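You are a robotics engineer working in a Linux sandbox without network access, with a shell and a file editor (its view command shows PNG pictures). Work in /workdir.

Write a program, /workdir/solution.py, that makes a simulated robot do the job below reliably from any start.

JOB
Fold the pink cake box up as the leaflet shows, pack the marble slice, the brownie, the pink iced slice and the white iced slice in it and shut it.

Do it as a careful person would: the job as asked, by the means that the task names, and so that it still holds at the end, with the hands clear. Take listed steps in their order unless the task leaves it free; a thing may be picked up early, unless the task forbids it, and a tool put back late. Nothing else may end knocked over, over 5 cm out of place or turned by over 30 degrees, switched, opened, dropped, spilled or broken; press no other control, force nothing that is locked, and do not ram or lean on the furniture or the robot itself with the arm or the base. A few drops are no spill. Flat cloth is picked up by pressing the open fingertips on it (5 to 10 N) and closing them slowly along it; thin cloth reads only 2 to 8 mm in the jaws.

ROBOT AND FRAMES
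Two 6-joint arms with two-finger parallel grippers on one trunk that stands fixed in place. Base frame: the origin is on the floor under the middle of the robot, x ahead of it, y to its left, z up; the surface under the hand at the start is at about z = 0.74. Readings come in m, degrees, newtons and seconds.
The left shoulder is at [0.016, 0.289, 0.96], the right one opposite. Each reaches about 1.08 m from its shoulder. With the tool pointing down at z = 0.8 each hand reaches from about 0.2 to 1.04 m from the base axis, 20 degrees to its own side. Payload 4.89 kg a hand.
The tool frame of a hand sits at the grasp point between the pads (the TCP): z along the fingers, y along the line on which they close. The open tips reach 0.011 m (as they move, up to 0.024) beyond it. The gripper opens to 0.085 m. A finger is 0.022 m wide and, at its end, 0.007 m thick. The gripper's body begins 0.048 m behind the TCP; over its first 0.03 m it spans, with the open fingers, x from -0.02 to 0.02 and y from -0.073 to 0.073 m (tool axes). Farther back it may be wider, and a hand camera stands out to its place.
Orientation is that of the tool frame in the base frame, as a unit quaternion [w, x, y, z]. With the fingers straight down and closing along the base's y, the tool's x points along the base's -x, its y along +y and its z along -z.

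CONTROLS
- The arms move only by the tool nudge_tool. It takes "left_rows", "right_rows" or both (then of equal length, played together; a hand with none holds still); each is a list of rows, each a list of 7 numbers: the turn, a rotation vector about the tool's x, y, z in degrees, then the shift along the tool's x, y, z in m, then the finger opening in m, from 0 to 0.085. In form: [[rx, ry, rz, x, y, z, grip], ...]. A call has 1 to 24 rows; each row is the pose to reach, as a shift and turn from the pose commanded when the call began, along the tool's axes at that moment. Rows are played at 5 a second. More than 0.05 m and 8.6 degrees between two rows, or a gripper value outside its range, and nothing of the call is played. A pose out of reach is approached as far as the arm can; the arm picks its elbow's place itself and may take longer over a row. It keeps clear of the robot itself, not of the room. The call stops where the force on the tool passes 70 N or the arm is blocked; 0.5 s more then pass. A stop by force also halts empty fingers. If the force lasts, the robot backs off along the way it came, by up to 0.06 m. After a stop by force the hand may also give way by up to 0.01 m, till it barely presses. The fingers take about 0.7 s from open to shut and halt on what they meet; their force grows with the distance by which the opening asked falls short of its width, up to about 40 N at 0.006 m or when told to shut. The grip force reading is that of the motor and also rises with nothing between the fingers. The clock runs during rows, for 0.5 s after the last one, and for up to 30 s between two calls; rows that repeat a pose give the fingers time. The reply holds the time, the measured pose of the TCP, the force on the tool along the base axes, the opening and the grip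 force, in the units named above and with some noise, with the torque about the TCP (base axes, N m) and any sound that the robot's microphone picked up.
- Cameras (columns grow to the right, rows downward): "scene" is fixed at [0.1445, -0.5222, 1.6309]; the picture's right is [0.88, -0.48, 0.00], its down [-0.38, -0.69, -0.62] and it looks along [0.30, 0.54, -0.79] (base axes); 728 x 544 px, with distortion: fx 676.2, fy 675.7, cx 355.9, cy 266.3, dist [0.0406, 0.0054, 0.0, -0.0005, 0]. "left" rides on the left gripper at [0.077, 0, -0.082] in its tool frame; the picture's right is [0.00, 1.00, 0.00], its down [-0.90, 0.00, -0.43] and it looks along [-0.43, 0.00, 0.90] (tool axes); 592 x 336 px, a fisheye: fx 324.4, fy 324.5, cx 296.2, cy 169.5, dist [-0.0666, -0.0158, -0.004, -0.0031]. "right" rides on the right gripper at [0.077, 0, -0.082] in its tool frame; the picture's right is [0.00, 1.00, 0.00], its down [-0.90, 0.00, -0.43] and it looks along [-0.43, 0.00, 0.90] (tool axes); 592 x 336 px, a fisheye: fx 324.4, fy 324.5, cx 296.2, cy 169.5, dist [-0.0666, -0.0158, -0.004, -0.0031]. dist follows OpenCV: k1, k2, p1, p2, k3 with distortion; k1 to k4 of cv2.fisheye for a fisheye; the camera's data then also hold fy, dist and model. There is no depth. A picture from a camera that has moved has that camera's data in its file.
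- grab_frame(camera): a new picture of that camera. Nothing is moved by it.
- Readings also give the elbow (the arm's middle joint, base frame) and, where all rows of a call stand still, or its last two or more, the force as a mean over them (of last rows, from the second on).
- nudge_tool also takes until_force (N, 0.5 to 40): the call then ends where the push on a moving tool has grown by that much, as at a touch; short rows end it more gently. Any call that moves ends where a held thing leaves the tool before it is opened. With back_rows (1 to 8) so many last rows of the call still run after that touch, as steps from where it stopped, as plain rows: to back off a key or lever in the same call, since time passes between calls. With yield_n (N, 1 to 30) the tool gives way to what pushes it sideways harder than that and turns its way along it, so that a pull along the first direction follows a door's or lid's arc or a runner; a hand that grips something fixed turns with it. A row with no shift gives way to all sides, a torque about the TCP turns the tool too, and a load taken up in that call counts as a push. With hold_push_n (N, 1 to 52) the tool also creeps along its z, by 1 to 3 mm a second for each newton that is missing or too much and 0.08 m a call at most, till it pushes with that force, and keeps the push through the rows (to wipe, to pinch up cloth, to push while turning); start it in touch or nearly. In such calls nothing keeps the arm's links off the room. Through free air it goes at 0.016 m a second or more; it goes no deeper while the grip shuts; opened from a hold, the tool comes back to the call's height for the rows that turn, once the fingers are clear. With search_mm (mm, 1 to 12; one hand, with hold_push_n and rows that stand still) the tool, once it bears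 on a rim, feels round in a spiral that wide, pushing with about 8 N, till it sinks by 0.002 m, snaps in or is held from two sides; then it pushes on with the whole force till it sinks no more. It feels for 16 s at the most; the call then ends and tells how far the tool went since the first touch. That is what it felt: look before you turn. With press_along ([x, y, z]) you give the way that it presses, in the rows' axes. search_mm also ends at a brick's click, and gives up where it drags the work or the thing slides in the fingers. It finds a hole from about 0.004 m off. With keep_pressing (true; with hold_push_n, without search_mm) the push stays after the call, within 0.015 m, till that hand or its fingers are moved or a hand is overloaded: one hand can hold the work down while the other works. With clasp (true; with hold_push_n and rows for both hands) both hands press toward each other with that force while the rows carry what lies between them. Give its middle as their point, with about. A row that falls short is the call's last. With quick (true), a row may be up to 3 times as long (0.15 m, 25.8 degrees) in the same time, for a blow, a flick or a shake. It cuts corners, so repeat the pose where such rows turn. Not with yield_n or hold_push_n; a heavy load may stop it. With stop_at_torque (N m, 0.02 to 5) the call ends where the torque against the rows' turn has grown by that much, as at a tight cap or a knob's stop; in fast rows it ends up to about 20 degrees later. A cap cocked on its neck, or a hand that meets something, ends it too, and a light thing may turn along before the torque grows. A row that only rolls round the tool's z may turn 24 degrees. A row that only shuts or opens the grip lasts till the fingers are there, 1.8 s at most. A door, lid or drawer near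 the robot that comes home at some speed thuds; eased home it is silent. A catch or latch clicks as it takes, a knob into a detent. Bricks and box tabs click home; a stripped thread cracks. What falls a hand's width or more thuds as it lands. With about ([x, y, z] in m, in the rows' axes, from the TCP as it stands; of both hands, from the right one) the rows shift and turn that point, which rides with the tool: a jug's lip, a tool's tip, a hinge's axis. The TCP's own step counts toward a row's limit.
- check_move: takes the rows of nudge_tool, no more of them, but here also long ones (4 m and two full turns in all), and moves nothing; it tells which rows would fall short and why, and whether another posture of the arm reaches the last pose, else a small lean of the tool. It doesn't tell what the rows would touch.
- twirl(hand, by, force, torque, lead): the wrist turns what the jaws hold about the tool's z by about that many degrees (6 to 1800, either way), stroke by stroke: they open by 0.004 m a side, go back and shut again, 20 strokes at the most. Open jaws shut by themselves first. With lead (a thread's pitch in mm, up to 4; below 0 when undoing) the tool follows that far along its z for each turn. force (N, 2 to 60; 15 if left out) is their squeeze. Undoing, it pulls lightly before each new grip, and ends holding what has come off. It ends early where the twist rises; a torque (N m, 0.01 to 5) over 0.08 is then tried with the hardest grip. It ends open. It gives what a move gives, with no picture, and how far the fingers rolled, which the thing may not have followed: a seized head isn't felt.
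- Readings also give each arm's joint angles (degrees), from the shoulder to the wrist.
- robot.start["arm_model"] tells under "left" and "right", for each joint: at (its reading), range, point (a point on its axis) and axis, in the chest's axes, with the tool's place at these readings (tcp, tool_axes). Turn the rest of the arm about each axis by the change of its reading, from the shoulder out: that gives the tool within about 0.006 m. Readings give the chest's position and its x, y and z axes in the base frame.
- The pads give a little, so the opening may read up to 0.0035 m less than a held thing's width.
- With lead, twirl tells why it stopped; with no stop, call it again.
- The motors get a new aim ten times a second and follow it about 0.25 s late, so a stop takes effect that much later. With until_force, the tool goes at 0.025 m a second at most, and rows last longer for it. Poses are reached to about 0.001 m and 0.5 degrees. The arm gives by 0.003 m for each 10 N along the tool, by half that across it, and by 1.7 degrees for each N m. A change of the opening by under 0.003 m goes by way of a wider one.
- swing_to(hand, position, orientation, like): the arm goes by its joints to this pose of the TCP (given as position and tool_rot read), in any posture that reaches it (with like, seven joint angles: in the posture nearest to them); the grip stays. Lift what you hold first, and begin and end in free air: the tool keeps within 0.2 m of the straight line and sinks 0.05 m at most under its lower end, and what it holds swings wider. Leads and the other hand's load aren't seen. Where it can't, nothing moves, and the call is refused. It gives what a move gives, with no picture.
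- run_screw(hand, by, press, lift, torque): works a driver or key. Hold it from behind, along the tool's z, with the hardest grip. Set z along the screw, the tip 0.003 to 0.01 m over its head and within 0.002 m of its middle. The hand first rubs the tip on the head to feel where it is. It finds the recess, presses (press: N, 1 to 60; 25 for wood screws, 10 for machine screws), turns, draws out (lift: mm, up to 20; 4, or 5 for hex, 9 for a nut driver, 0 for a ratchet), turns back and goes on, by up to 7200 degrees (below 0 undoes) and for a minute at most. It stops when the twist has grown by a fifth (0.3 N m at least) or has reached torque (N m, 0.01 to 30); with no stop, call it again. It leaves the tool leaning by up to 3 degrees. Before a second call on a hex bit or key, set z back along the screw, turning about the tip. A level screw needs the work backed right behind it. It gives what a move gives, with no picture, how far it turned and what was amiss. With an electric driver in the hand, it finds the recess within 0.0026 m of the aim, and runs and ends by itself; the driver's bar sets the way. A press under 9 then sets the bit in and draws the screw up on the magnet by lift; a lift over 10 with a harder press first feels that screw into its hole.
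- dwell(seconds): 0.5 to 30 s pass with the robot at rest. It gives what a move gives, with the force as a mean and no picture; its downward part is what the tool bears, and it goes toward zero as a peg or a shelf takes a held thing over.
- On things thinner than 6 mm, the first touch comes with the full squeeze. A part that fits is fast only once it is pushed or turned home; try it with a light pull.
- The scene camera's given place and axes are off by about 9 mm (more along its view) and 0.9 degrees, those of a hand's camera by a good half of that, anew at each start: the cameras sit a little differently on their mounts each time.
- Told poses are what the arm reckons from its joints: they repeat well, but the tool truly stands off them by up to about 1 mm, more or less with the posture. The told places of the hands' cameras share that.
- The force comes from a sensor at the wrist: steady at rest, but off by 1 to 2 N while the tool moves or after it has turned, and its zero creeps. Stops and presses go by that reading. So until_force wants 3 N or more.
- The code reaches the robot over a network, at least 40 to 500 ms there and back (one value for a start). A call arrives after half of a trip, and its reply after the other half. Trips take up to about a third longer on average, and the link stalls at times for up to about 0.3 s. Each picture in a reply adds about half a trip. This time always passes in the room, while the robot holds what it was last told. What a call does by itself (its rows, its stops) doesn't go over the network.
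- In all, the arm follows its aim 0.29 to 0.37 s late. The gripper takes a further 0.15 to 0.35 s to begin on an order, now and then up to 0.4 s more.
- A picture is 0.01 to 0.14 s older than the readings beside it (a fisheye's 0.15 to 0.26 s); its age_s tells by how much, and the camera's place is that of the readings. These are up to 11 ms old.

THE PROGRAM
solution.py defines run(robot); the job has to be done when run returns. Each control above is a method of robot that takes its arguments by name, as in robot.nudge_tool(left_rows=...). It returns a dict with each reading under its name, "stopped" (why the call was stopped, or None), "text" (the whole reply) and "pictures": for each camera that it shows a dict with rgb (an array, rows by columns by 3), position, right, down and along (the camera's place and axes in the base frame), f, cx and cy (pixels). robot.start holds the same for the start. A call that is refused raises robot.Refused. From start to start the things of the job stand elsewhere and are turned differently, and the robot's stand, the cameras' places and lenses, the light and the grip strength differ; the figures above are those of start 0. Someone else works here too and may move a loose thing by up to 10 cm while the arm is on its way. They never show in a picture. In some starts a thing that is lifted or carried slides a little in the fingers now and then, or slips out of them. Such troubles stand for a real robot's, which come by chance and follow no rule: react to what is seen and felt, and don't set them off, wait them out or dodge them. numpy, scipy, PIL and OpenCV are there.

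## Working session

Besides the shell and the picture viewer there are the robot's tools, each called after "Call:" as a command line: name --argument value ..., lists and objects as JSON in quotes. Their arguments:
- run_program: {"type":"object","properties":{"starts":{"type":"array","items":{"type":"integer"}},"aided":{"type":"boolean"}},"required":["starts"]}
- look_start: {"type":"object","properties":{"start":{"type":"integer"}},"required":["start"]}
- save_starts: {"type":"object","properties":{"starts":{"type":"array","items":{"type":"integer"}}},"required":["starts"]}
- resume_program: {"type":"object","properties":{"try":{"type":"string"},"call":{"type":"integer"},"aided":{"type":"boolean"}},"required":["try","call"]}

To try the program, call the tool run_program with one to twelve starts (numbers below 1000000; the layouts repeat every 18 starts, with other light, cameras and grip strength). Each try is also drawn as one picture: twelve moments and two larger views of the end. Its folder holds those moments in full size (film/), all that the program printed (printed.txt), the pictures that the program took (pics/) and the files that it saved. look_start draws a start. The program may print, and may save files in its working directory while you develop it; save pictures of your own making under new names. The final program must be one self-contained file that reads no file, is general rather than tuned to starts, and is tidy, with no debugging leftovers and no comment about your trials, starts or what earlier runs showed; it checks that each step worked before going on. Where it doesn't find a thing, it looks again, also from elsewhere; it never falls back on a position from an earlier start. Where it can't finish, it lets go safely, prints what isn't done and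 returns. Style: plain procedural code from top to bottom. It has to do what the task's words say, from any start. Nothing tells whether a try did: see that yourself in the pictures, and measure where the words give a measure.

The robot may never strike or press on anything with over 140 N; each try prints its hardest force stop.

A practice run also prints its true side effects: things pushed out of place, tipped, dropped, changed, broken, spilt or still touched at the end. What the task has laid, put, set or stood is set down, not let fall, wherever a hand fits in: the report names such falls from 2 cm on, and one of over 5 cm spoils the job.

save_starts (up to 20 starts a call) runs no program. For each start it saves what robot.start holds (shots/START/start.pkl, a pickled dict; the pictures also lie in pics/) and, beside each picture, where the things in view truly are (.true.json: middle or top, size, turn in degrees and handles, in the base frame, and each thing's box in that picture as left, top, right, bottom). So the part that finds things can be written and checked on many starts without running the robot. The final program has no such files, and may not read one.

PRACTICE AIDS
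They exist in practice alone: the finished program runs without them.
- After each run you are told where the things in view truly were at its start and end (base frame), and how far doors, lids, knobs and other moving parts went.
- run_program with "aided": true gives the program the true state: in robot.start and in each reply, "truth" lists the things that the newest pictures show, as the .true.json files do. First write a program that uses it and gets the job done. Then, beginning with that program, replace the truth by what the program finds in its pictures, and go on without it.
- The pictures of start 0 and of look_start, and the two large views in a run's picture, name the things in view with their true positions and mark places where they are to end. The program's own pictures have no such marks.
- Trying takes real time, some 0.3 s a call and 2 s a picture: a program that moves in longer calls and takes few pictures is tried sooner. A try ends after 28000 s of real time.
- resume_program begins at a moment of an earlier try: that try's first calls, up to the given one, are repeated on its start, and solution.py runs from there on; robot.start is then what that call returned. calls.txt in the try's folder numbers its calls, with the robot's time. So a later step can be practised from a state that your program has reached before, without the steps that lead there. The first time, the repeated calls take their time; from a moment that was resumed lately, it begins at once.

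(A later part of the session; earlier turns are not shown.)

View /workdir/w/m.png

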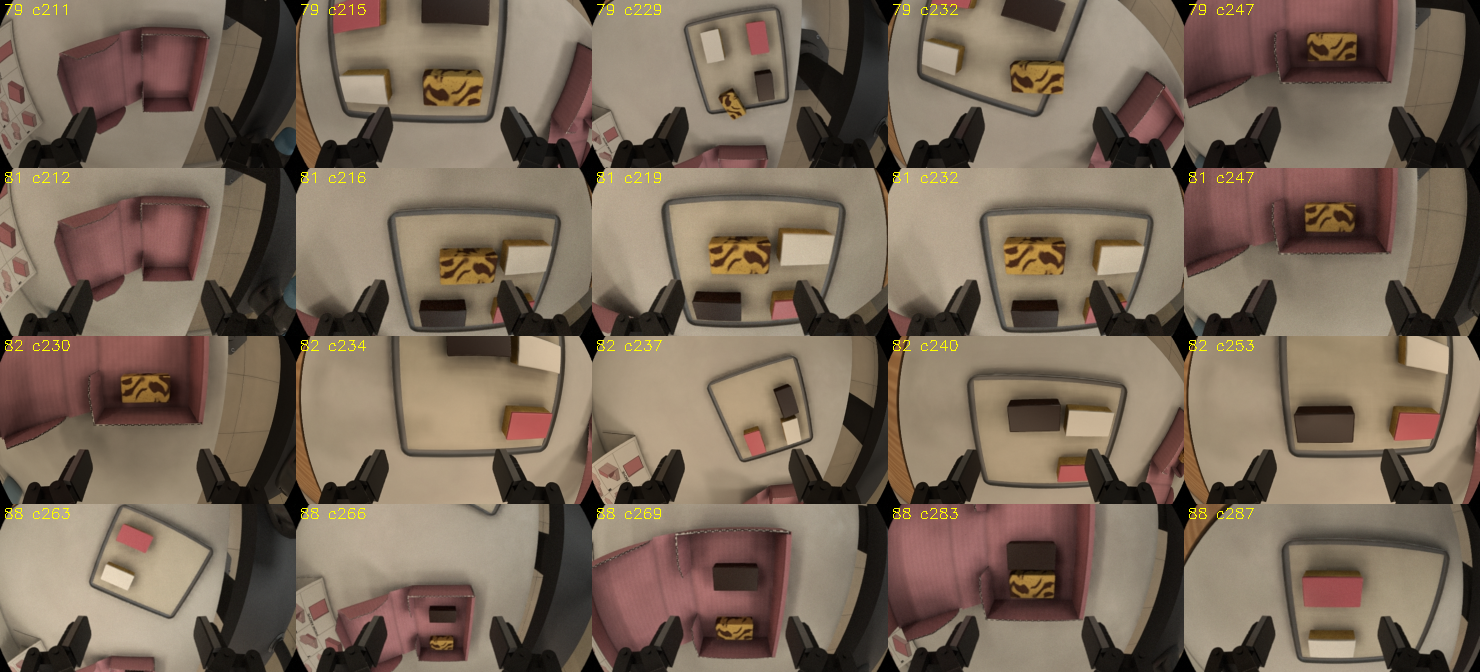

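Call:
run_program --starts '[100,101,102,103,104,105,106,107,111,112,115,116]'

```text
start 100: the program ran to its end; ended at 580 s after 311 calls; force stops 0; side effects: none; picture: runs/095_start100/film.png
truly, at the start (base frame, m): pink cake box middle [0.462, 0.216, 0.741], turned -75.0 degrees; marble slice middle [0.491, -0.175, 0.755], turned 20.0 degrees; pink cake box inside top [0.463, 0.216, 0.742], turned -75.0 degrees; brownie middle [0.57, -0.147, 0.755], turned 20.0 degrees; pink iced slice middle [0.537, -0.053, 0.755], turned 20.0 degrees; white iced slice middle [0.458, -0.081, 0.755], turned 20.0 degrees; pink cake box lid middle [0.633, 0.263, 0.741], turned to -0.0 degrees (shut 90.0, open 0.0); pink cake box lid flap middle [0.713, 0.285, 0.741], turned to -0.0 degrees (shut 90.0, open 0.0); pink cake box left lid wing middle [0.607, 0.372, 0.741], turned to 0.0 degrees (shut 90.0, open 0.0); pink cake box back wall middle [0.55, 0.24, 0.741], turned to -0.0 degrees (shut 90.0, open 0.0); pink cake box right lid wing middle [0.667, 0.156, 0.741], turned to 0.0 degrees (shut 90.0, open 0.0); pink cake box left back ear middle [0.516, 0.357, 0.741], turned to 0.0 degrees (shut 90.0, open 0.0); pink cake box right back ear middle [0.581, 0.122, 0.741], turned to 0.0 degrees (shut 90.0, open 0.0); pink cake box left side middle [0.43, 0.333, 0.741], turned to 0.0 degrees (shut 90.0, open 0.0); cake finger tray middle [0.514, -0.114, 0.745], turned 20.0 degrees; box leaflet middle [0.96, 0.157, 0.873], turned -91.0 degrees
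truly, at the end (base frame, m): pink cake box right lid wing middle [0.42, 0.126, 0.774], turned to 92.7 degrees (shut 90.0, open 0.0); pink cake box left lid wing middle [0.42, 0.309, 0.774], turned to 93.0 degrees (shut 90.0, open 0.0); pink cake box lid middle [0.423, 0.217, 0.793], turned to 91.9 degrees (shut 90.0, open 0.0); pink cake box right side middle [0.418, 0.121, 0.767], turned to 89.4 degrees (shut 90.0, open 0.0); pink cake box left side middle [0.418, 0.314, 0.767], turned to 89.4 degrees (shut 90.0, open 0.0); pink cake box back wall middle [0.483, 0.217, 0.767], turned to 87.7 degrees (shut 90.0, open 0.0); pink cake box wall top middle [0.355, 0.218, 0.793], turned to 86.0 degrees (shut 90.0, open 0.0); pink cake box lid flap middle [0.362, 0.218, 0.772], turned to 87.9 degrees (shut 90.0, open 0.0); pink cake box inner wall middle [0.358, 0.218, 0.768], turned to 93.2 degrees (shut 90.0, open 0.0); pink cake box front wall middle [0.353, 0.218, 0.767], turned to 89.5 degrees (shut 90.0, open 0.0); cake finger tray middle [0.514, -0.114, 0.745], turned 20.0 degrees
truly, parts that move: pink cake box lid turns from 90 (shut) to 0 (open) degrees: -0 at the start, -1.7 to 92.5 on the way, 91.9 at the end; pink cake box lid flap turns from 90 (shut) to 0 (open) degrees: -0 at the start, -0.1 to 126.1 on the way, 87.9 at the end; pink cake box left lid wing turns from 90 (shut) to 0 (open) degrees: 0 at the start, 0 to 159.9 on the way, 93 at the end; pink cake box back wall turns from 90 (shut) to 0 (open) degrees: -0 at the start, -2.3 to 87.7 on the way, 87.7 at the end; pink cake box right lid wing turns from 90 (shut) to 0 (open) degrees: 0 at the start, 0 to 159.5 on the way, 92.7 at the end; pink cake box left back ear turns from 90 (shut) to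 0 (open) degrees: 0 at the start, -7.9 to 155 on the way, 89.5 at the end; pink cake box right back ear turns from 90 (shut) to 0 (open) degrees: 0 at the start, -7.2 to 157.5 on the way, 89.5 at the end; pink cake box left side turns from 90 (shut) to 0 (open) degrees: 0 at the start, 0 to 141.6 on the way, 89.4 at the end

start 101: the program ran to its end; ended at 597 s after 303 calls; force stops 0; side effects: none; picture: runs/095_start101/film.png
truly, at the start (base frame, m): pink cake box middle [0.389, 0.154, 0.741], turned -95.0 degrees; marble slice middle [0.345, -0.174, 0.755], turned -33.0 degrees; pink cake box inside top [0.391, 0.154, 0.742], turned -95.0 degrees; brownie middle [0.416, -0.219, 0.755], turned -33.0 degrees; pink iced slice middle [0.469, -0.135, 0.755], turned -33.0 degrees; white iced slice middle [0.399, -0.089, 0.755], turned -33.0 degrees; pink cake box left back ear middle [0.491, 0.266, 0.741], turned to 0.0 degrees (shut 90.0, open 0.0); pink cake box left lid wing middle [0.58, 0.248, 0.741], turned to 0.0 degrees (shut 90.0, open 0.0); pink cake box back wall middle [0.48, 0.145, 0.741], turned to -0.0 degrees (shut 90.0, open 0.0); pink cake box lid middle [0.566, 0.137, 0.741], turned to 0.0 degrees (shut 90.0, open 0.0); pink cake box left side middle [0.401, 0.275, 0.741], turned to -0.0 degrees (shut 90.0, open 0.0); pink cake box lid flap middle [0.649, 0.129, 0.741], turned to -0.0 degrees (shut 90.0, open 0.0); pink cake box right lid wing middle [0.559, 0.025, 0.741], turned to 0.0 degrees (shut 90.0, open 0.0); pink cake box right back ear middle [0.467, 0.024, 0.741], turned to 0.0 degrees (shut 90.0, open 0.0); pink cake box left front ear middle [0.31, 0.284, 0.741], turned to -0.0 degrees (shut 90.0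, open 0.0); pink cake box front wall middle [0.299, 0.162, 0.741], turned to -0.0 degrees (shut 90.0, open 0.0)
truly, at the end (base frame, m): pink cake box right lid wing middle [0.432, 0.088, 0.774], turned to 94.4 degrees (shut 90.0, open 0.0); pink cake box left lid wing middle [0.438, 0.27, 0.774], turned to 92.6 degrees (shut 90.0, open 0.0); pink cake box lid middle [0.438, 0.178, 0.793], turned to 91.9 degrees (shut 90.0, open 0.0); pink cake box right side middle [0.429, 0.082, 0.767], turned to 89.4 degrees (shut 90.0, open 0.0); pink cake box left side middle [0.436, 0.275, 0.767], turned to 89.4 degrees (shut 90.0, open 0.0); pink cake box wall top middle [0.37, 0.181, 0.793], turned to 86.1 degrees (shut 90.0, open 0.0); pink cake box back wall middle [0.498, 0.176, 0.767], turned to 87.7 degrees (shut 90.0, open 0.0); pink cake box left front ear middle [0.373, 0.248, 0.767], turned to 89.6 degrees (shut 90.0, open 0.0); pink cake box lid flap middle [0.376, 0.181, 0.772], turned to 87.9 degrees (shut 90.0, open 0.0); pink cake box inner wall middle [0.373, 0.181, 0.768], turned to 93.1 degrees (shut 90.0, open 0.0); pink cake box front wall middle [0.368, 0.181, 0.767], turned to 89.5 degrees (shut 90.0, open 0.0); cake finger tray middle [0.407, -0.154, 0.745], turned -33.0 degrees; box leaflet middle [0.868, 0.215, 0.873], turned -91.0 degrees
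truly, parts that move: pink cake box left back ear turns from 90 (shut) to 0 (open) degrees: 0 at the start, -8.7 to 157.8 on the way, 89.5 at the end; pink cake box left lid wing turns from 90 (shut) to 0 (open) degrees: 0 at the start, -0.1 to 158.8 on the way, 92.6 at the end; pink cake box back wall turns from 90 (shut) to 0 (open) degrees: -0 at the start, -2.3 to 87.7 on the way, 87.7 at the end; pink cake box lid turns from 90 (shut) to 0 (open) degrees: 0 at the start, -0.8 to 92.4 on the way, 91.9 at the end; pink cake box left side turns from 90 (shut) to 0 (open) degrees: -0 at the start, -0 to 142 on the way, 89.4 at the end; pink cake box lid flap turns from 90 (shut) to 0 (open) degrees: -0 at the start, -0.1 to 124.4 on the way, 87.9 at the end; pink cake box right lid wing turns from 90 (shut) to 0 (open) degrees: 0 at the start, 0 to 161.7 on the way, 94.4 at the end; pink cake box right back ear turns from 90 (shut) to 0 (open) degrees: 0 at the start, -7.9 to 155.8 on the way, 89.5 at the end

start 102: the program ran to its end; ended at 570 s after 322 calls; force stops 0; side effects: none; picture: runs/095_start102/film.png
truly, at the start (base frame, m): pink cake box middle [0.431, 0.224, 0.741], turned -107.0 degrees; marble slice middle [0.477, -0.259, 0.755], turned 88.0 degrees; pink cake box inside top [0.432, 0.223, 0.742], turned -107.0 degrees; brownie middle [0.479, -0.175, 0.755], turned 88.0 degrees; pink iced slice middle [0.379, -0.172, 0.755], turned 88.0 degrees; white iced slice middle [0.377, -0.256, 0.755], turned 88.0 degrees; pink cake box lid flap middle [0.681, 0.149, 0.741], turned to -0.0 degrees (shut 90.0, open 0.0); box leaflet middle [0.9, 0.174, 0.873], turned -92.0 degrees; pink cake box left lid wing middle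 [0.636, 0.279, 0.741], turned to 0.0 degrees (shut 90.0, open 0.0); pink cake box lid middle [0.601, 0.173, 0.741], turned to 0.0 degrees (shut 90.0, open 0.0); pink cake box left back ear middle [0.552, 0.315, 0.741], turned to 0.0 degrees (shut 90.0, open 0.0); pink cake box back wall middle [0.518, 0.198, 0.741], turned to -0.0 degrees (shut 90.0, open 0.0); pink cake box right lid wing middle [0.573, 0.064, 0.741], turned to 0.0 degrees (shut 90.0, open 0.0); pink cake box right back ear middle [0.482, 0.081, 0.741], turned to 0.0 degrees (shut 90.0, open 0.0); pink cake box left side middle [0.466, 0.341, 0.741], turned to -0.0 degrees (shut 90.0, open 0.0); cake finger tray middle [0.428, -0.215, 0.745], turned 88.0 degrees
truly, at the end (base frame, m): pink cake box right lid wing middle [0.416, 0.048, 0.774], turned to 93.4 degrees (shut 90.0, open 0.0); pink cake box left lid wing middle [0.417, 0.23, 0.774], turned to 93.7 degrees (shut 90.0, open 0.0); pink cake box lid middle [0.42, 0.139, 0.793], turned to 92.0 degrees (shut 90.0, open 0.0); pink cake box right side middle [0.414, 0.043, 0.767], turned to 89.4 degrees (shut 90.0, open 0.0); pink cake box left side middle [0.415, 0.235, 0.767], turned to 89.4 degrees (shut 90.0, open 0.0); pink cake box wall top middle [0.352, 0.139, 0.793], turned to 85.9 degrees (shut 90.0, open 0.0); pink cake box back wall middle [0.48, 0.139, 0.767], turned to 87.7 degrees (shut 90.0, open 0.0); pink cake box lid flap middle [0.358, 0.139, 0.772], turned to 87.8 degrees (shut 90.0, open 0.0); pink cake box inner wall middle [0.355, 0.139, 0.768], turned to 93.3 degrees (shut 90.0, open 0.0); pink cake box front wall middle [0.349, 0.139, 0.767], turned to 89.5 degrees (shut 90.0, open 0.0); cake finger tray middle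 [0.428, -0.215, 0.745], turned 88.0 degrees
truly, parts that move: pink cake box lid flap turns from 90 (shut) to 0 (open) degrees: -0 at the start, -0.1 to 131.3 on the way, 87.8 at the end; pink cake box left lid wing turns from 90 (shut) to 0 (open) degrees: 0 at the start, 0 to 160.7 on the way, 93.7 at the end; pink cake box lid turns from 90 (shut) to 0 (open) degrees: 0 at the start, -1 to 92.5 on the way, 92 at the end; pink cake box left back ear turns from 90 (shut) to 0 (open) degrees: 0 at the start, -10.2 to 158.2 on the way, 89.5 at the end; pink cake box back wall turns from 90 (shut) to 0 (open) degrees: -0 at the start, -2.4 to 87.7 on the way, 87.7 at the end; pink cake box right lid wing turns from 90 (shut) to 0 (open) degrees: 0 at the start, 0 to 160.5 on the way, 93.4 at the end; pink cake box right back ear turns from 90 (shut) to 0 (open) degrees: 0 at the start, -5.8 to 156.3 on the way, 89.5 at the end; pink cake box left side turns from 90 (shut) to 0 (open) degrees: -0 at the start, -0 to 142.7 on the way, 89.4 at the end

start 103: the program ran to its end; ended at 649 s after 312 calls; force stops 0; side effects: none; picture: runs/095_start103/film.png
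truly, at the start (base frame, m): pink cake box middle [0.45, 0.185, 0.741], turned -93.0 degrees; marble slice middle [0.475, -0.18, 0.755], turned -12.0 degrees; pink cake box inside top [0.451, 0.185, 0.742], turned -93.0 degrees; brownie middle [0.558, -0.197, 0.755], turned -12.0 degrees; pink iced slice middle [0.578, -0.1, 0.755], turned -12.0 degrees; white iced slice middle [0.496, -0.082, 0.755], turned -12.0 degrees; pink cake box back wall middle [0.541, 0.18, 0.741], turned to -0.0 degrees (shut 90.0, open 0.0); pink cake box lid middle [0.628, 0.176, 0.741], turned to -0.0 degrees (shut 90.0, open 0.0); pink cake box right back ear middle [0.533, 0.059, 0.741], turned to 0.0 degrees (shut 90.0, open 0.0); pink cake box right lid wing middle [0.625, 0.064, 0.741], turned to 0.0 degrees (shut 90.0, open 0.0); pink cake box right side middle [0.444, 0.063, 0.741], turned to -0.0 degrees (shut 90.0, open 0.0); pink cake box left back ear middle [0.547, 0.302, 0.741], turned to 0.0 degrees (shut 90.0, open 0.0); pink cake box left lid wing middle [0.637, 0.288, 0.741], turned to 0.0 degrees (shut 90.0, open 0.0); pink cake box left side middle [0.457, 0.307, 0.741], turned to -0.0 degrees (shut 90.0, open 0.0); cake finger tray middle [0.527, -0.14, 0.745], turned -12.0 degrees; pink cake box lid flap middle [0.71, 0.171, 0.741], turned to -0.0 degrees (shut 90.0, open 0.0)
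truly, at the end (base frame, m): pink cake box right lid wing middle [0.421, 0.084, 0.773], turned to 93.2 degrees (shut 90.0, open 0.0); pink cake box left lid wing middle [0.422, 0.267, 0.773], turned to 93.6 degrees (shut 90.0, open 0.0); pink cake box lid middle [0.424, 0.175, 0.793], turned to 92.3 degrees (shut 90.0, open 0.0); pink cake box right side middle [0.418, 0.079, 0.767], turned to 89.4 degrees (shut 90.0, open 0.0); pink cake box left side middle [0.419, 0.272, 0.767], turned to 89.4 degrees (shut 90.0, open 0.0); pink cake box back wall middle [0.484, 0.175, 0.767], turned to 87.7 degrees (shut 90.0, open 0.0); pink cake box wall top middle [0.356, 0.176, 0.793], turned to 83.7 degrees (shut 90.0, open 0.0); pink cake box lid flap middle [0.363, 0.176, 0.771], turned to 87.6 degrees (shut 90.0, open 0.0); pink cake box inner wall middle [0.359, 0.176, 0.768], turned to 95.5 degrees (shut 90.0, open 0.0); pink cake box front wall middle [0.354, 0.176, 0.767], turned to 89.5 degrees (shut 90.0, open 0.0); cake finger tray middle [0.527, -0.14, 0.745], turned -12.0 degrees
truly, parts that move: pink cake box back wall turns from 90 (shut) to 0 (open) degrees: -0 at the start, -2.4 to 87.7 on the way, 87.7 at the end; pink cake box lid turns from 90 (shut) to 0 (open) degrees: -0 at the start, -0.9 to 92.4 on the way, 92.3 at the end; pink cake box right back ear turns from 90 (shut) to 0 (open) degrees: 0 at the start, -8.7 to 156.3 on the way, 89.5 at the end; pink cake box right lid wing turns from 90 (shut) to 0 (open) degrees: 0 at the start, 0 to 159.7 on the way, 93.2 at the end; pink cake box right side turns from 90 (shut) to 0 (open) degrees: -0 at the start, -0 to 142 on the way, 89.4 at the end; pink cake box left back ear turns from 90 (shut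) to 0 (open) degrees: 0 at the start, -9.7 to 155.5 on the way, 89.5 at the end; pink cake box left lid wing turns from 90 (shut) to 0 (open) degrees: 0 at the start, 0 to 160.7 on the way, 93.6 at the end; pink cake box left side turns from 90 (shut) to 0 (open) degrees: -0 at the start, -0 to 142.5 on the way, 89.4 at the end

start 104: the program ran to its end; ended at 620 s after 312 calls; force stops 0; side effects: none; picture: runs/095_start104/film.png
truly, at the start (base frame, m): pink cake box middle [0.436, 0.069, 0.741], turned -73.0 degrees; marble slice middle [0.497, -0.209, 0.755], turned 166.0 degrees; pink cake box inside top [0.438, 0.07, 0.742], turned -73.0 degrees; brownie middle [0.416, -0.189, 0.755], turned 166.0 degrees; pink iced slice middle [0.391, -0.286, 0.755], turned 166.0 degrees; white iced slice middle [0.473, -0.306, 0.755], turned 166.0 degrees; pink cake box lid middle [0.607, 0.12, 0.741], turned to 0.0 degrees (shut 90.0, open 0.0); pink cake box back wall middle [0.523, 0.095, 0.741], turned to -0.0 degrees (shut 90.0, open 0.0); pink cake box left lid wing middle [0.578, 0.228, 0.741], turned to 0.0 degrees (shut 90.0, open 0.0); pink cake box lid flap middle [0.686, 0.144, 0.741], turned to -0.0 degrees (shut 90.0, open 0.0); pink cake box left back ear middle [0.488, 0.212, 0.741], turned to 0.0 degrees (shut 90.0, open 0.0); pink cake box right lid wing middle [0.642, 0.013, 0.741], turned to 0.0 degrees (shut 90.0, open 0.0); pink cake box right back ear middle [0.557, -0.022, 0.741], turned to 0.0 degrees (shut 90.0, open 0.0); pink cake box left side middle [0.402, 0.186, 0.741], turned to -0.0 degrees (shut 90.0, open 0.0); pink cake box right side middle [0.471, -0.048, 0.741], turned to -0.0 degrees (shut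 90.0, open 0.0); pink cake box front wall middle [0.349, 0.044, 0.741], turned to -0.0 degrees (shut 90.0, open 0.0)
truly, at the end (base frame, m): pink cake box right lid wing middle [0.42, 0.05, 0.773], turned to 93.6 degrees (shut 90.0, open 0.0); pink cake box left lid wing middle [0.421, 0.232, 0.773], turned to 93.8 degrees (shut 90.0, open 0.0); pink cake box lid middle [0.423, 0.141, 0.793], turned to 92.5 degrees (shut 90.0, open 0.0); pink cake box right side middle [0.417, 0.045, 0.767], turned to 89.4 degrees (shut 90.0, open 0.0); pink cake box left side middle [0.418, 0.237, 0.767], turned to 89.4 degrees (shut 90.0, open 0.0); pink cake box wall top middle [0.355, 0.141, 0.793], turned to 84.2 degrees (shut 90.0, open 0.0); pink cake box back wall middle [0.483, 0.141, 0.767], turned to 87.7 degrees (shut 90.0, open 0.0); pink cake box lid flap middle [0.362, 0.141, 0.771], turned to 87.4 degrees (shut 90.0, open 0.0); pink cake box inner wall middle [0.358, 0.141, 0.768], turned to 94.9 degrees (shut 90.0, open 0.0); pink cake box front wall middle [0.353, 0.141, 0.767], turned to 89.5 degrees (shut 90.0, open 0.0); cake finger tray middle [0.444, -0.247, 0.745], turned 166.0 degrees
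truly, parts that move: pink cake box lid turns from 90 (shut) to 0 (open) degrees: 0 at the start, -1 to 92.8 on the way, 92.5 at the end; pink cake box back wall turns from 90 (shut) to 0 (open) degrees: -0 at the start, -2.4 to 87.7 on the way, 87.7 at the end; pink cake box left lid wing turns from 90 (shut) to 0 (open) degrees: 0 at the start, 0 to 160.7 on the way, 93.8 at the end; pink cake box lid flap turns from 90 (shut) to 0 (open) degrees: -0 at the start, -0.2 to 123.5 on the way, 87.4 at the end; pink cake box left back ear turns from 90 (shut) to 0 (open) degrees: 0 at the start, -8.3 to 156.5 on the way, 89.5 at the end; pink cake box right lid wing turns from 90 (shut) to 0 (open) degrees: 0 at the start, 0 to 160.7 on the way, 93.6 at the end; pink cake box right back ear turns from 90 (shut) to 0 (open) degrees: 0 at the start, -8.1 to 157.9 on the way, 89.5 at the end; pink cake box left side turns from 90 (shut) to 0 (open) degrees: -0 at the start, -0 to 141.6 on the way, 89.4 at the end

start 105: the program ran to its end; ended at 698 s after 314 calls; force stops 0; side effects: none; picture: runs/095_start105/film.png
truly, at the start (base frame, m): pink cake box middle [0.398, 0.171, 0.741], turned -89.0 degrees; marble slice middle [0.46, -0.084, 0.755], turned 171.0 degrees; pink cake box inside top [0.399, 0.171, 0.742], turned -89.0 degrees; brownie middle [0.377, -0.071, 0.755], turned 171.0 degrees; pink iced slice middle [0.361, -0.17, 0.755], turned 171.0 degrees; white iced slice middle [0.444, -0.183, 0.755], turned 171.0 degrees; pink cake box left lid wing middle [0.578, 0.286, 0.741], turned to 0.0 degrees (shut 90.0, open 0.0); pink cake box lid flap middle [0.659, 0.174, 0.741], turned to -0.0 degrees (shut 90.0, open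 0.0); pink cake box lid middle [0.576, 0.173, 0.741], turned to -0.0 degrees (shut 90.0, open 0.0); pink cake box left back ear middle [0.487, 0.294, 0.741], turned to 0.0 degrees (shut 90.0, open 0.0); box leaflet middle [0.915, 0.165, 0.873], turned -89.0 degrees; pink cake box back wall middle [0.489, 0.172, 0.741], turned to -0.0 degrees (shut 90.0, open 0.0); pink cake box right lid wing middle [0.581, 0.061, 0.741], turned to 0.0 degrees (shut 90.0, open 0.0); pink cake box left side middle [0.397, 0.293, 0.741], turned to -0.0 degrees (shut 90.0, open 0.0); pink cake box right back ear middle [0.49, 0.051, 0.741], turned to 0.0 degrees (shut 90.0, open 0.0)
truly, at the end (base frame, m): pink cake box right lid wing middle [0.415, 0.099, 0.772], turned to 93.4 degrees (shut 90.0, open 0.0); pink cake box lid middle [0.418, 0.19, 0.792], turned to 93.2 degrees (shut 90.0, open 0.0); pink cake box left lid wing middle [0.415, 0.281, 0.772], turned to 94.8 degrees (shut 90.0, open 0.0); pink cake box right side middle [0.412, 0.094, 0.767], turned to 89.5 degrees (shut 90.0, open 0.0); pink cake box left side middle [0.412, 0.286, 0.767], turned to 89.5 degrees (shut 90.0, open 0.0); pink cake box back wall middle [0.478, 0.19, 0.767], turned to 87.8 degrees (shut 90.0, open 0.0); pink cake box wall top middle [0.35, 0.19, 0.793], turned to 84.4 degrees (shut 90.0, open 0.0); pink cake box lid flap middle [0.356, 0.19, 0.769], turned to 86.7 degrees (shut 90.0, open 0.0); pink cake box inner wall middle [0.353, 0.19, 0.768], turned to 94.8 degrees (shut 90.0, open 0.0); pink cake box front wall middle [0.348, 0.19, 0.767], turned to 89.5 degrees (shut 90.0, open 0.0); cake finger tray middle [0.411, -0.127, 0.745], turned 171.0 degrees
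truly, parts that move: pink cake box left lid wing turns from 90 (shut) to 0 (open) degrees: 0 at the start, 0 to 161.8 on the way, 94.8 at the end; pink cake box lid flap turns from 90 (shut) to 0 (open) degrees: -0 at the start, -0.1 to 124.3 on the way, 86.7 at the end; pink cake box lid turns from 90 (shut) to 0 (open) degrees: -0 at the start, -0.9 to 93.4 on the way, 93.2 at the end; pink cake box left back ear turns from 90 (shut) to 0 (open) degrees: 0 at the start, -10.1 to 158.2 on the way, 89.5 at the end; pink cake box back wall turns from 90 (shut) to 0 (open) degrees: -0 at the start, -2.4 to 87.8 on the way, 87.8 at the end; pink cake box right lid wing turns from 90 (shut) to 0 (open) degrees: 0 at the start, 0 to 159.6 on the way, 93.4 at the end; pink cake box left side turns from 90 (shut) to 0 (open) degrees: -0 at the start, -0 to 142.6 on the way, 89.5 at the end; pink cake box right back ear turns from 90 (shut) to 0 (open) degrees: 0 at the start, -9.7 to 156.4 on the way, 89.5 at the end

start 106: the program ran to its end; ended at 627 s after 330 calls; force stops 0; side effects: none; picture: runs/095_start106/film.png
truly, at the start (base frame, m): pink cake box middle [0.357, 0.141, 0.741], turned -58.0 degrees; marble slice middle [0.343, -0.175, 0.755], turned -115.0 degrees; pink cake box inside top [0.358, 0.142, 0.742], turned -58.0 degrees; brownie middle [0.307, -0.251, 0.755], turned -115.0 degrees; pink iced slice middle [0.397, -0.294, 0.755], turned -115.0 degrees; white iced slice middle [0.433, -0.218, 0.755], turned -115.0 degrees; pink cake box right lid wing middle [0.57, 0.141, 0.741], turned to 0.0 degrees (shut 90.0, open 0.0); pink cake box right back ear middle [0.497, 0.085, 0.741], turned to 0.0 degrees (shut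 90.0, open 0.0); pink cake box lid middle [0.508, 0.234, 0.741], turned to -0.0 degrees (shut 90.0, open 0.0); pink cake box back wall middle [0.434, 0.189, 0.741], turned to -0.0 degrees (shut 90.0, open 0.0); pink cake box right side middle [0.42, 0.037, 0.741], turned to -0.0 degrees (shut 90.0, open 0.0); pink cake box lid flap middle [0.579, 0.278, 0.741], turned to -0.0 degrees (shut 90.0, open 0.0); pink cake box right front ear middle [0.342, -0.01, 0.741], turned to -0.0 degrees (shut 90.0, open 0.0); pink cake box left lid wing middle [0.452, 0.332, 0.741], turned to 0.0 degrees (shut 90.0, open 0.0); box leaflet middle [0.851, 0.223, 0.873], turned -92.0 degrees; pink cake box left back ear middle [0.369, 0.292, 0.741], turned to 0.0 degrees (shut 90.0, open 0.0)
truly, at the end (base frame, m): pink cake box right lid wing middle [0.424, 0.049, 0.773], turned to 93.3 degrees (shut 90.0, open 0.0); pink cake box left lid wing middle [0.421, 0.231, 0.773], turned to 95.2 degrees (shut 90.0, open 0.0); pink cake box lid middle [0.426, 0.14, 0.793], turned to 92.3 degrees (shut 90.0, open 0.0); pink cake box right side middle [0.421, 0.044, 0.767], turned to 89.4 degrees (shut 90.0, open 0.0); pink cake box left side middle [0.419, 0.237, 0.767], turned to 89.4 degrees (shut 90.0, open 0.0); pink cake box back wall middle [0.486, 0.141, 0.767], turned to 87.7 degrees (shut 90.0, open 0.0); pink cake box wall top middle [0.358, 0.14, 0.793], turned to 85.5 degrees (shut 90.0, open 0.0); pink cake box left front ear middle [0.357, 0.206, 0.767], turned to 89.6 degrees (shut 90.0, open 0.0); pink cake box lid flap middle [0.364, 0.14, 0.771], turned to 87.6 degrees (shut 90.0, open 0.0); pink cake box inner wall middle [0.36, 0.14, 0.768], turned to 93.7 degrees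 (shut 90.0, open 0.0); pink cake box front wall middle [0.355, 0.139, 0.767], turned to 89.5 degrees (shut 90.0, open 0.0); cake finger tray middle [0.37, -0.234, 0.745], turned -115.0 degrees; box leaflet middle [0.851, 0.223, 0.873], turned -92.0 degrees
truly, parts that move: pink cake box right lid wing turns from 90 (shut) to 0 (open) degrees: 0 at the start, 0 to 160 on the way, 93.3 at the end; pink cake box right back ear turns from 90 (shut) to 0 (open) degrees: 0 at the start, -6.4 to 155.7 on the way, 89.5 at the end; pink cake box lid turns from 90 (shut) to 0 (open) degrees: -0 at the start, -0.9 to 92.4 on the way, 92.3 at the end; pink cake box back wall turns from 90 (shut) to 0 (open) degrees: -0 at the start, -2.4 to 87.7 on the way, 87.7 at the end; pink cake box right side turns from 90 (shut) to 0 (open) degrees: -0 at the start, -0 to 140.8 on the way, 89.4 at the end; pink cake box lid flap turns from 90 (shut) to 0 (open) degrees: -0 at the start, -0.1 to 126.2 on the way, 87.6 at the end; pink cake box right front ear turns from 90 (shut) to 0 (open) degrees: -0 at the start, -6.4 to 148.3 on the way, 89.6 at the end; pink cake box left lid wing turns from 90 (shut) to 0 (open) degrees: 0 at the start, 0 to 162.9 on the way, 95.2 at the end

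start 107: the program ran to its end; ended at 570 s after 321 calls; force stops 0; side effects: none; picture: runs/095_start107/film.png
truly, at the start (base frame, m): pink cake box middle [0.43, 0.182, 0.741], turned -115.0 degrees; marble slice middle [0.379, -0.184, 0.755], turned -33.0 degrees; pink cake box inside top [0.431, 0.181, 0.742], turned -115.0 degrees; brownie middle [0.449, -0.23, 0.755], turned -33.0 degrees; pink iced slice middle [0.504, -0.147, 0.755], turned -33.0 degrees; white iced slice middle [0.433, -0.101, 0.755], turned -33.0 degrees; pink cake box left lid wing middle [0.641, 0.206, 0.741], turned to 0.0 degrees (shut 90.0, open 0.0); pink cake box left back ear middle [0.563, 0.254, 0.741], turned to 0.0 degrees (shut 90.0, open 0.0); pink cake box left side middle [0.481, 0.292, 0.741], turned to -0.0 degrees (shut 90.0, open 0.0); pink cake box lid middle [0.591, 0.106, 0.741], turned to 0.0 degrees (shut 90.0, open 0.0); pink cake box back wall middle [0.512, 0.143, 0.741], turned to -0.0 degrees (shut 90.0, open 0.0); box leaflet middle [0.903, 0.252, 0.873], turned -88.0 degrees; pink cake box lid flap middle [0.666, 0.071, 0.741], turned to -0.0 degrees (shut 90.0, open 0.0); cake finger tray middle [0.441, -0.165, 0.745], turned -33.0 degrees; pink cake box left front ear middle [0.398, 0.331, 0.741], turned to -0.0 degrees (shut 90.0, open 0.0); pink cake box right lid wing middle [0.546, 0.003, 0.741], turned to 0.0 degrees (shut 90.0, open 0.0)
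truly, at the end (base frame, m): pink cake box right lid wing middle [0.422, 0.081, 0.774], turned to 94.8 degrees (shut 90.0, open 0.0); pink cake box left lid wing middle [0.423, 0.263, 0.774], turned to 92.9 degrees (shut 90.0, open 0.0); pink cake box lid middle [0.426, 0.172, 0.794], turned to 91.6 degrees (shut 90.0, open 0.0); pink cake box right side middle [0.419, 0.076, 0.767], turned to 89.4 degrees (shut 90.0, open 0.0); pink cake box left side middle [0.421, 0.268, 0.767], turned to 89.4 degrees (shut 90.0, open 0.0); pink cake box back wall middle [0.486, 0.171, 0.767], turned to 87.7 degrees (shut 90.0, open 0.0); pink cake box wall top middle [0.358, 0.172, 0.793], turned to 84.1 degrees (shut 90.0, open 0.0); pink cake box lid flap middle [0.364, 0.172, 0.772], turned to 88.1 degrees (shut 90.0, open 0.0); pink cake box inner wall middle [0.36, 0.172, 0.768], turned to 95.1 degrees (shut 90.0, open 0.0); pink cake box front wall middle [0.355, 0.172, 0.767], turned to 89.5 degrees (shut 90.0, open 0.0); cake finger tray middle [0.441, -0.165, 0.745], turned -33.0 degrees
truly, parts that move: pink cake box left lid wing turns from 90 (shut) to 0 (open) degrees: 0 at the start, -0.1 to 160.1 on the way, 92.9 at the end; pink cake box left back ear turns from 90 (shut) to 0 (open) degrees: 0 at the start, -8.2 to 155.2 on the way, 89.5 at the end; pink cake box left side turns from 90 (shut) to 0 (open) degrees: -0 at the start, -0 to 141.7 on the way, 89.4 at the end; pink cake box lid turns from 90 (shut) to 0 (open) degrees: 0 at the start, -0.9 to 91.9 on the way, 91.6 at the end; pink cake box back wall turns from 90 (shut) to 0 (open) degrees: -0 at the start, -2.4 to 87.7 on the way, 87.7 at the end; pink cake box lid flap turns from 90 (shut) to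 0 (open) degrees: -0 at the start, -0.1 to 124.5 on the way, 88.1 at the end; pink cake box left front ear turns from 90 (shut) to 0 (open) degrees: -0 at the start, -8.2 to 149.2 on the way, 89.6 at the end; pink cake box right lid wing turns from 90 (shut) to 0 (open) degrees: 0 at the start, 0 to 162.9 on the way, 94.8 at the end

start 111: the program ran to its end; ended at 637 s after 322 calls; force stops 0; side effects: none; picture: runs/095_start111/film.png
truly, at the start (base frame, m): pink cake box middle [0.478, 0.265, 0.741], turned -61.0 degrees; marble slice middle [0.571, -0.137, 0.755], turned 162.0 degrees; pink cake box inside top [0.479, 0.266, 0.742], turned -61.0 degrees; brownie middle [0.492, -0.111, 0.755], turned 162.0 degrees; pink iced slice middle [0.46, -0.206, 0.755], turned 162.0 degrees; white iced slice middle [0.54, -0.232, 0.755], turned 162.0 degrees; pink cake box right lid wing middle [0.69, 0.254, 0.741], turned to 0.0 degrees (shut 90.0, open 0.0); pink cake box right back ear middle [0.615, 0.202, 0.741], turned to 0.0 degrees (shut 90.0, open 0.0); pink cake box lid middle [0.634, 0.351, 0.741], turned to 0.0 degrees (shut 90.0, open 0.0); pink cake box back wall middle [0.557, 0.309, 0.741], turned to -0.0 degrees (shut 90.0, open 0.0); pink cake box lid flap middle [0.706, 0.391, 0.741], turned to -0.0 degrees (shut 90.0, open 0.0); box leaflet middle [0.945, 0.286, 0.873], turned -91.0 degrees; cake finger tray middle [0.516, -0.171, 0.745], turned 162.0 degrees; pink cake box right side middle [0.536, 0.158, 0.741], turned to -0.0 degrees (shut 90.0, open 0.0); pink cake box left lid wing middle [0.583, 0.451, 0.741], turned to 0.0 degrees (shut 90.0, open 0.0); pink cake box left back ear middle [0.498, 0.415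, 0.741], turned to 0.0 degrees (shut 90.0, open 0.0)
truly, at the end (base frame, m): pink cake box right lid wing middle [0.422, 0.059, 0.774], turned to 93.9 degrees (shut 90.0, open 0.0); pink cake box left lid wing middle [0.422, 0.241, 0.774], turned to 93.5 degrees (shut 90.0, open 0.0); pink cake box lid middle [0.425, 0.15, 0.793], turned to 92.1 degrees (shut 90.0, open 0.0); pink cake box right side middle [0.42, 0.054, 0.767], turned to 89.4 degrees (shut 90.0, open 0.0); pink cake box left side middle [0.419, 0.246, 0.767], turned to 89.4 degrees (shut 90.0, open 0.0); pink cake box wall top middle [0.357, 0.15, 0.793], turned to 84.1 degrees (shut 90.0, open 0.0); pink cake box back wall middle [0.485, 0.15, 0.767], turned to 87.7 degrees (shut 90.0, open 0.0); pink cake box left front ear middle [0.357, 0.217, 0.767], turned to 89.6 degrees (shut 90.0, open 0.0); pink cake box lid flap middle [0.363, 0.15, 0.771], turned to 87.7 degrees (shut 90.0, open 0.0); pink cake box inner wall middle [0.36, 0.15, 0.768], turned to 95.1 degrees (shut 90.0, open 0.0); pink cake box front wall middle [0.355, 0.15, 0.767], turned to 89.5 degrees (shut 90.0, open 0.0); cake finger tray middle [0.516, -0.171, 0.745], turned 162.0 degrees
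truly, parts that move: pink cake box right lid wing turns from 90 (shut) to 0 (open) degrees: 0 at the start, 0 to 161 on the way, 93.9 at the end; pink cake box right back ear turns from 90 (shut) to 0 (open) degrees: 0 at the start, -8.2 to 156.1 on the way, 89.5 at the end; pink cake box lid turns from 90 (shut) to 0 (open) degrees: 0 at the start, -1.2 to 92.7 on the way, 92.1 at the end; pink cake box back wall turns from 90 (shut) to 0 (open) degrees: -0 at the start, -2.3 to 87.7 on the way, 87.7 at the end; pink cake box lid flap turns from 90 (shut) to 0 (open) degrees: -0 at the start, -0 to 126.2 on the way, 87.7 at the end; pink cake box right side turns from 90 (shut) to 0 (open) degrees: -0 at the start, -0 to 141.6 on the way, 89.4 at the end; pink cake box left lid wing turns from 90 (shut) to 0 (open) degrees: 0 at the start, 0 to 160.2 on the way, 93.5 at the end; pink cake box left back ear turns from 90 (shut) to 0 (open) degrees: 0 at the start, -9.1 to 158.1 on the way, 89.5 at the end

start 112: the program ran to its end; ended at 659 s after 315 calls; force stops 0; side effects: none; picture: runs/095_start112/film.png
truly, at the start (base frame, m): pink cake box middle [0.373, 0.196, 0.741], turned -64.0 degrees; marble slice middle [0.384, -0.076, 0.755], turned -91.0 degrees; pink cake box inside top [0.374, 0.196, 0.742], turned -64.0 degrees; brownie middle [0.383, -0.16, 0.755], turned -91.0 degrees; pink iced slice middle [0.483, -0.162, 0.755], turned -91.0 degrees; white iced slice middle [0.484, -0.078, 0.755], turned -91.0 degrees; pink cake box lid middle [0.533, 0.273, 0.741], turned to 0.0 degrees (shut 90.0, open 0.0); pink cake box right lid wing middle [0.585, 0.174, 0.741], turned to 0.0 degrees (shut 90.0, open 0.0);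 pink cake box lid flap middle [0.607, 0.31, 0.741], turned to -0.0 degrees (shut 90.0, open 0.0); pink cake box back wall middle [0.454, 0.235, 0.741], turned to -0.0 degrees (shut 90.0, open 0.0); pink cake box right back ear middle [0.507, 0.125, 0.741], turned to 0.0 degrees (shut 90.0, open 0.0); pink cake box left lid wing middle [0.487, 0.376, 0.741], turned to 0.0 degrees (shut 90.0, open 0.0); box leaflet middle [0.851, 0.223, 0.873], turned -90.0 degrees; pink cake box left back ear middle [0.4, 0.344, 0.741], turned to 0.0 degrees (shut 90.0, open 0.0); cake finger tray middle [0.433, -0.119, 0.745], turned -91.0 degrees; pink cake box right side middle [0.426, 0.086, 0.741], turned to -0.0 degrees (shut 90.0, open 0.0)
truly, at the end (base frame, m): pink cake box right lid wing middle [0.423, 0.089, 0.773], turned to 93.3 degrees (shut 90.0, open 0.0); pink cake box left lid wing middle [0.422, 0.271, 0.773], turned to 94.6 degrees (shut 90.0, open 0.0); pink cake box lid middle [0.426, 0.18, 0.793], turned to 92.4 degrees (shut 90.0, open 0.0); pink cake box right side middle [0.421, 0.084, 0.767], turned to 89.4 degrees (shut 90.0, open 0.0); pink cake box left side middle [0.42, 0.277, 0.767], turned to 89.4 degrees (shut 90.0, open 0.0); pink cake box wall top middle [0.358, 0.18, 0.793], turned to 85.6 degrees (shut 90.0, open 0.0); pink cake box back wall middle [0.486, 0.181, 0.767], turned to 87.7 degrees (shut 90.0, open 0.0); pink cake box lid flap middle [0.364, 0.18, 0.771], turned to 87.4 degrees (shut 90.0, open 0.0); pink cake box inner wall middle [0.361, 0.18, 0.768], turned to 93.6 degrees (shut 90.0, open 0.0); pink cake box front wall middle [0.356, 0.18, 0.767], turned to 89.5 degrees (shut 90.0, open 0.0); cake finger tray middle [0.433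, -0.119, 0.745], turned -91.0 degrees; box leaflet middle [0.851, 0.223, 0.873], turned -90.0 degrees
truly, parts that move: pink cake box lid turns from 90 (shut) to 0 (open) degrees: 0 at the start, -0.6 to 92.6 on the way, 92.4 at the end; pink cake box right lid wing turns from 90 (shut) to 0 (open) degrees: 0 at the start, 0 to 160.2 on the way, 93.3 at the end; pink cake box lid flap turns from 90 (shut) to 0 (open) degrees: -0 at the start, -0 to 122.5 on the way, 87.4 at the end; pink cake box back wall turns from 90 (shut) to 0 (open) degrees: -0 at the start, -2.4 to 87.7 on the way, 87.7 at the end; pink cake box right back ear turns from 90 (shut) to 0 (open) degrees: 0 at the start, -7.4 to 158 on the way, 89.5 at the end; pink cake box left lid wing turns from 90 (shut) to 0 (open) degrees: 0 at the start, 0 to 161.8 on the way, 94.6 at the end; pink cake box left back ear turns from 90 (shut) to 0 (open) degrees: 0 at the start, -10.2 to 155.6 on the way, 89.5 at the end; pink cake box right side turns from 90 (shut) to 0 (open) degrees: -0 at the start, -0 to 141.2 on the way, 89.4 at the end

start 115: the program ran to its end; ended at 634 s after 311 calls; force stops 0; side effects: none; picture: runs/095_start115/film.png
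truly, at the start (base frame, m): pink cake box middle [0.508, 0.181, 0.741], turned -91.0 degrees; marble slice middle [0.457, -0.132, 0.755], turned -170.0 degrees; pink cake box inside top [0.509, 0.181, 0.742], turned -91.0 degrees; brownie middle [0.375, -0.147, 0.755], turned -170.0 degrees; pink iced slice middle [0.393, -0.246, 0.755], turned -170.0 degrees; white iced slice middle [0.475, -0.23, 0.755], turned -170.0 degrees; pink cake box right side middle [0.506, 0.059, 0.741], turned to -0.0 degrees (shut 90.0, open 0.0); pink cake box right back ear middle [0.596, 0.058, 0.741], turned to 0.0 degrees (shut 90.0, open 0.0); pink cake box back wall middle [0.599, 0.18, 0.741], turned to -0.0 degrees (shut 90.0, open 0.0); pink cake box right lid wing middle [0.688, 0.067, 0.741], turned to 0.0 degrees (shut 90.0, open 0.0); pink cake box right front ear middle [0.415, 0.061, 0.741], turned to -0.0 degrees (shut 90.0, open 0.0); pink cake box lid middle [0.686, 0.179, 0.741], turned to 0.0 degrees (shut 90.0, open 0.0); pink cake box front wall middle [0.417, 0.183, 0.741], turned to -0.0 degrees (shut 90.0, open 0.0); pink cake box wall top middle [0.389, 0.183, 0.741], turned to -0.0 degrees (shut 90.0, open 0.0); pink cake box left side middle [0.51, 0.303, 0.741], turned to -0.0 degrees (shut 90.0, open 0.0); pink cake box left back ear middle [0.6, 0.302, 0.741], turned to 0.0 degrees (shut 90.0, open 0.0)
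truly, at the end (base frame, m): pink cake box right lid wing middle [0.421, 0.05, 0.773], turned to 93.5 degrees (shut 90.0, open 0.0); pink cake box left lid wing middle [0.422, 0.232, 0.773], turned to 93.6 degrees (shut 90.0, open 0.0); pink cake box lid middle [0.425, 0.141, 0.793], turned to 92.2 degrees (shut 90.0, open 0.0); pink cake box right side middle [0.418, 0.045, 0.767], turned to 89.4 degrees (shut 90.0, open 0.0); pink cake box left side middle [0.419, 0.237, 0.767], turned to 89.4 degrees (shut 90.0, open 0.0); pink cake box wall top middle [0.356, 0.141, 0.793], turned to 83.9 degrees (shut 90.0, open 0.0); pink cake box back wall middle [0.485, 0.141, 0.767], turned to 87.7 degrees (shut 90.0, open 0.0); pink cake box lid flap middle [0.363, 0.141, 0.771], turned to 87.6 degrees (shut 90.0, open 0.0); pink cake box inner wall middle [0.359, 0.141, 0.768], turned to 95.3 degrees (shut 90.0, open 0.0); pink cake box front wall middle [0.354, 0.141, 0.767], turned to 89.5 degrees (shut 90.0, open 0.0); cake finger tray middle [0.425, -0.189, 0.745], turned -170.0 degrees
truly, parts that move: pink cake box right side turns from 90 (shut) to 0 (open) degrees: -0 at the start, -0 to 141.9 on the way, 89.4 at the end; pink cake box right back ear turns from 90 (shut) to 0 (open) degrees: 0 at the start, -8.6 to 158 on the way, 89.5 at the end; pink cake box back wall turns from 90 (shut) to 0 (open) degrees: -0 at the start, -2.4 to 87.7 on the way, 87.7 at the end; pink cake box right lid wing turns from 90 (shut) to 0 (open) degrees: 0 at the start, 0 to 159.9 on the way, 93.5 at the end; pink cake box right front ear turns from 90 (shut) to 0 (open) degrees: -0 at the start, -8.6 to 148.3 on the way, 89.6 at the end; pink cake box lid turns from 90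 (shut) to 0 (open) degrees: 0 at the start, -1.1 to 92.4 on the way, 92.2 at the end; pink cake box front wall turns from 90 (shut) to 0 (open) degrees: -0 at the start, -0.1 to 90.5 on the way, 89.5 at the end; pink cake box wall top turns from 90 (shut) to 0 (open) degrees: -0 at the start, -0 to 89.3 on the way, 83.9 at the end

start 116: the program ran to its end; ended at 631 s after 302 calls; force stops 0; side effects: none; picture: runs/095_start116/film.png
truly, at the start (base frame, m): pink cake box middle [0.362, 0.046, 0.741], turned -112.0 degrees; marble slice middle [0.393, -0.334, 0.756], turned 13.0 degrees; pink cake box inside top [0.363, 0.046, 0.742], turned -112.0 degrees; brownie middle [0.475, -0.316, 0.756], turned 13.0 degrees; pink iced slice middle [0.453, -0.218, 0.757], turned 13.0 degrees; white iced slice middle [0.371, -0.237, 0.757], turned 13.0 degrees; pink cake box lid middle [0.527, -0.02, 0.741], turned to 0.0 degrees (shut 90.0, open 0.0); pink cake box lid flap middle [0.604, -0.051, 0.741], turned to 0.0 degrees (shut 90.0, open 0.0); pink cake box left lid wing middle [0.571, 0.083, 0.741], turned to 0.0 degrees (shut 90.0, open 0.0); pink cake box back wall middle [0.446, 0.012, 0.741], turned to -0.0 degrees (shut 90.0, open 0.0); pink cake box left back ear middle [0.49, 0.126, 0.741], turned to 0.0 degrees (shut 90.0, open 0.0); cake finger tray middle [0.423, -0.276, 0.746], turned 13.0 degrees; pink cake box right lid wing middle [0.488, -0.125, 0.741], turned to -0.2 degrees (shut 90.0, open 0.0); pink cake box right back ear middle [0.4, -0.1, 0.741], turned to 0.0 degrees (shut 90.0, open 0.0); pink cake box left side middle [0.407, 0.159, 0.741], turned to 0.0 degrees (shut 90.0, open 0.0); box leaflet middle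 [0.867, 0.113, 0.873], turned -91.0 degrees
truly, at the end (base frame, m): pink cake box right lid wing middle [0.435, 0.045, 0.773], turned to 94.1 degrees (shut 90.0, open 0.0); pink cake box lid middle [0.444, 0.136, 0.793], turned to 92.5 degrees (shut 90.0, open 0.0); pink cake box left lid wing middle [0.446, 0.227, 0.773], turned to 93.5 degrees (shut 90.0, open 0.0); pink cake box right side middle [0.432, 0.04, 0.767], turned to 89.5 degrees (shut 90.0, open 0.0); pink cake box left side middle [0.444, 0.232, 0.767], turned to 89.5 degrees (shut 90.0, open 0.0); pink cake box back wall middle [0.504, 0.132, 0.767], turned to 87.7 degrees (shut 90.0, open 0.0); pink cake box wall top middle [0.376, 0.14, 0.793], turned to 85.9 degrees (shut 90.0, open 0.0); pink cake box lid flap middle [0.382, 0.14, 0.771], turned to 87.4 degrees (shut 90.0, open 0.0); pink cake box inner wall middle [0.378, 0.14, 0.768], turned to 93.3 degrees (shut 90.0, open 0.0); pink cake box front wall middle [0.373, 0.14, 0.767], turned to 89.5 degrees (shut 90.0, open 0.0); cake finger tray middle [0.423, -0.276, 0.745], turned 13.0 degrees; box leaflet middle [0.867, 0.113, 0.873], turned -91.0 degrees
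truly, parts that move: pink cake box lid turns from 90 (shut) to 0 (open) degrees: 0 at the start, -0.9 to 92.9 on the way, 92.5 at the end; pink cake box lid flap turns from 90 (shut) to 0 (open) degrees: 0 at the start, -0.1 to 126.6 on the way, 87.4 at the end; pink cake box left lid wing turns from 90 (shut) to 0 (open) degrees: 0 at the start, -0.1 to 160.1 on the way, 93.5 at the end; pink cake box back wall turns from 90 (shut) to 0 (open) degrees: -0 at the start, -2.4 to 87.7 on the way, 87.7 at the end; pink cake box left back ear turns from 90 (shut) to 0 (open) degrees: 0 at the start, -8.2 to 156.7 on the way, 89.5 at the end; pink cake box right lid wing turns from 90 (shut) to 0 (open) degrees: -0.2 at the start, -0.2 to 161.4 on the way, 94.1 at the end; pink cake box right back ear turns from 90 (shut) to 0 (open) degrees: 0 at the start, -9.8 to 156.9 on the way, 89.5 at the end; pink cake box left side turns from 90 (shut) to 0 (open) degrees: 0 at the start, 0 to 141.6 on the way, 89.5 at the end
```

```bash
cd /workdir/dev; cat ../runs/095_start*/printed.txt | wc -c; cmp ../solution.py ../runs/095_start116/solution.py && echo same; python3 - <<'E'
import glob,difflib,os,cv2,numpy as np
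os.chdir('/workdir/runs')
def seq(r): return ''.join({'nudge_tool':'n','dwell':'d','grab_frame':'g'}.get(l.split()[3],'?') for l in open(r+'/calls.txt'))
ref=seq('091_start76'); cells=[]
for r in sorted(glob.glob('095_start*')):
    s=seq(r)
    print(r,len(s),' | '.join(f'{c}:-{ref[a:b]}+{s[c:d]}' for o,a,b,c,d in difflib.SequenceMatcher(None,ref,s,autojunk=False).get_opcodes() if o!='equal'))
    F=sorted(glob.glob(r+'/pics/*_left.png'),key=lambda f:int(os.path.basename(f).split('_')[0]))
    ims=[cv2.resize(cv2.imread(f)[20:290,100:400],(200,180)) for f in (F[-4],F[-1])]
    cv2.putText(ims[0],r[9:],(3,16),0,0.6,(0,255,255),2); cells.append(np.hstack(ims))
cv2.imwrite('/workdir/w/end.png',np.vstack([np.hstack(cells[i:i+3]) for i in range(0,12,3)]))
E
```

```text
0
same
095_start100 311 27:-ndggngnnn+ | 142:-+nndggng
095_start101 303 27:-ndggngnnn+ | 113:-n+
095_start102 322 79:-+n | 152:-+nnndggng
095_start103 312 27:-ndggngnnn+ | 142:-+nnndggng
095_start104 312 27:-ndggngnnn+ | 142:-+nnndggng
095_start105 314 27:-ndggngnnn+ | 144:-+dggngnn | 234:-+dgn
095_start106 330 27:-+ndggngnnnndggngnnn | 140:-n+
095_start107 321 151:-+nnndggng
095_start111 322 164:-+dggngnnnn
095_start112 315 154:-n+ | 273:-+dgn
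095_start115 311 27:-ndggngnnn+ | 142:-+nndggng
095_start116 302 27:-ndggngnnn+ | 113:-nn+
```

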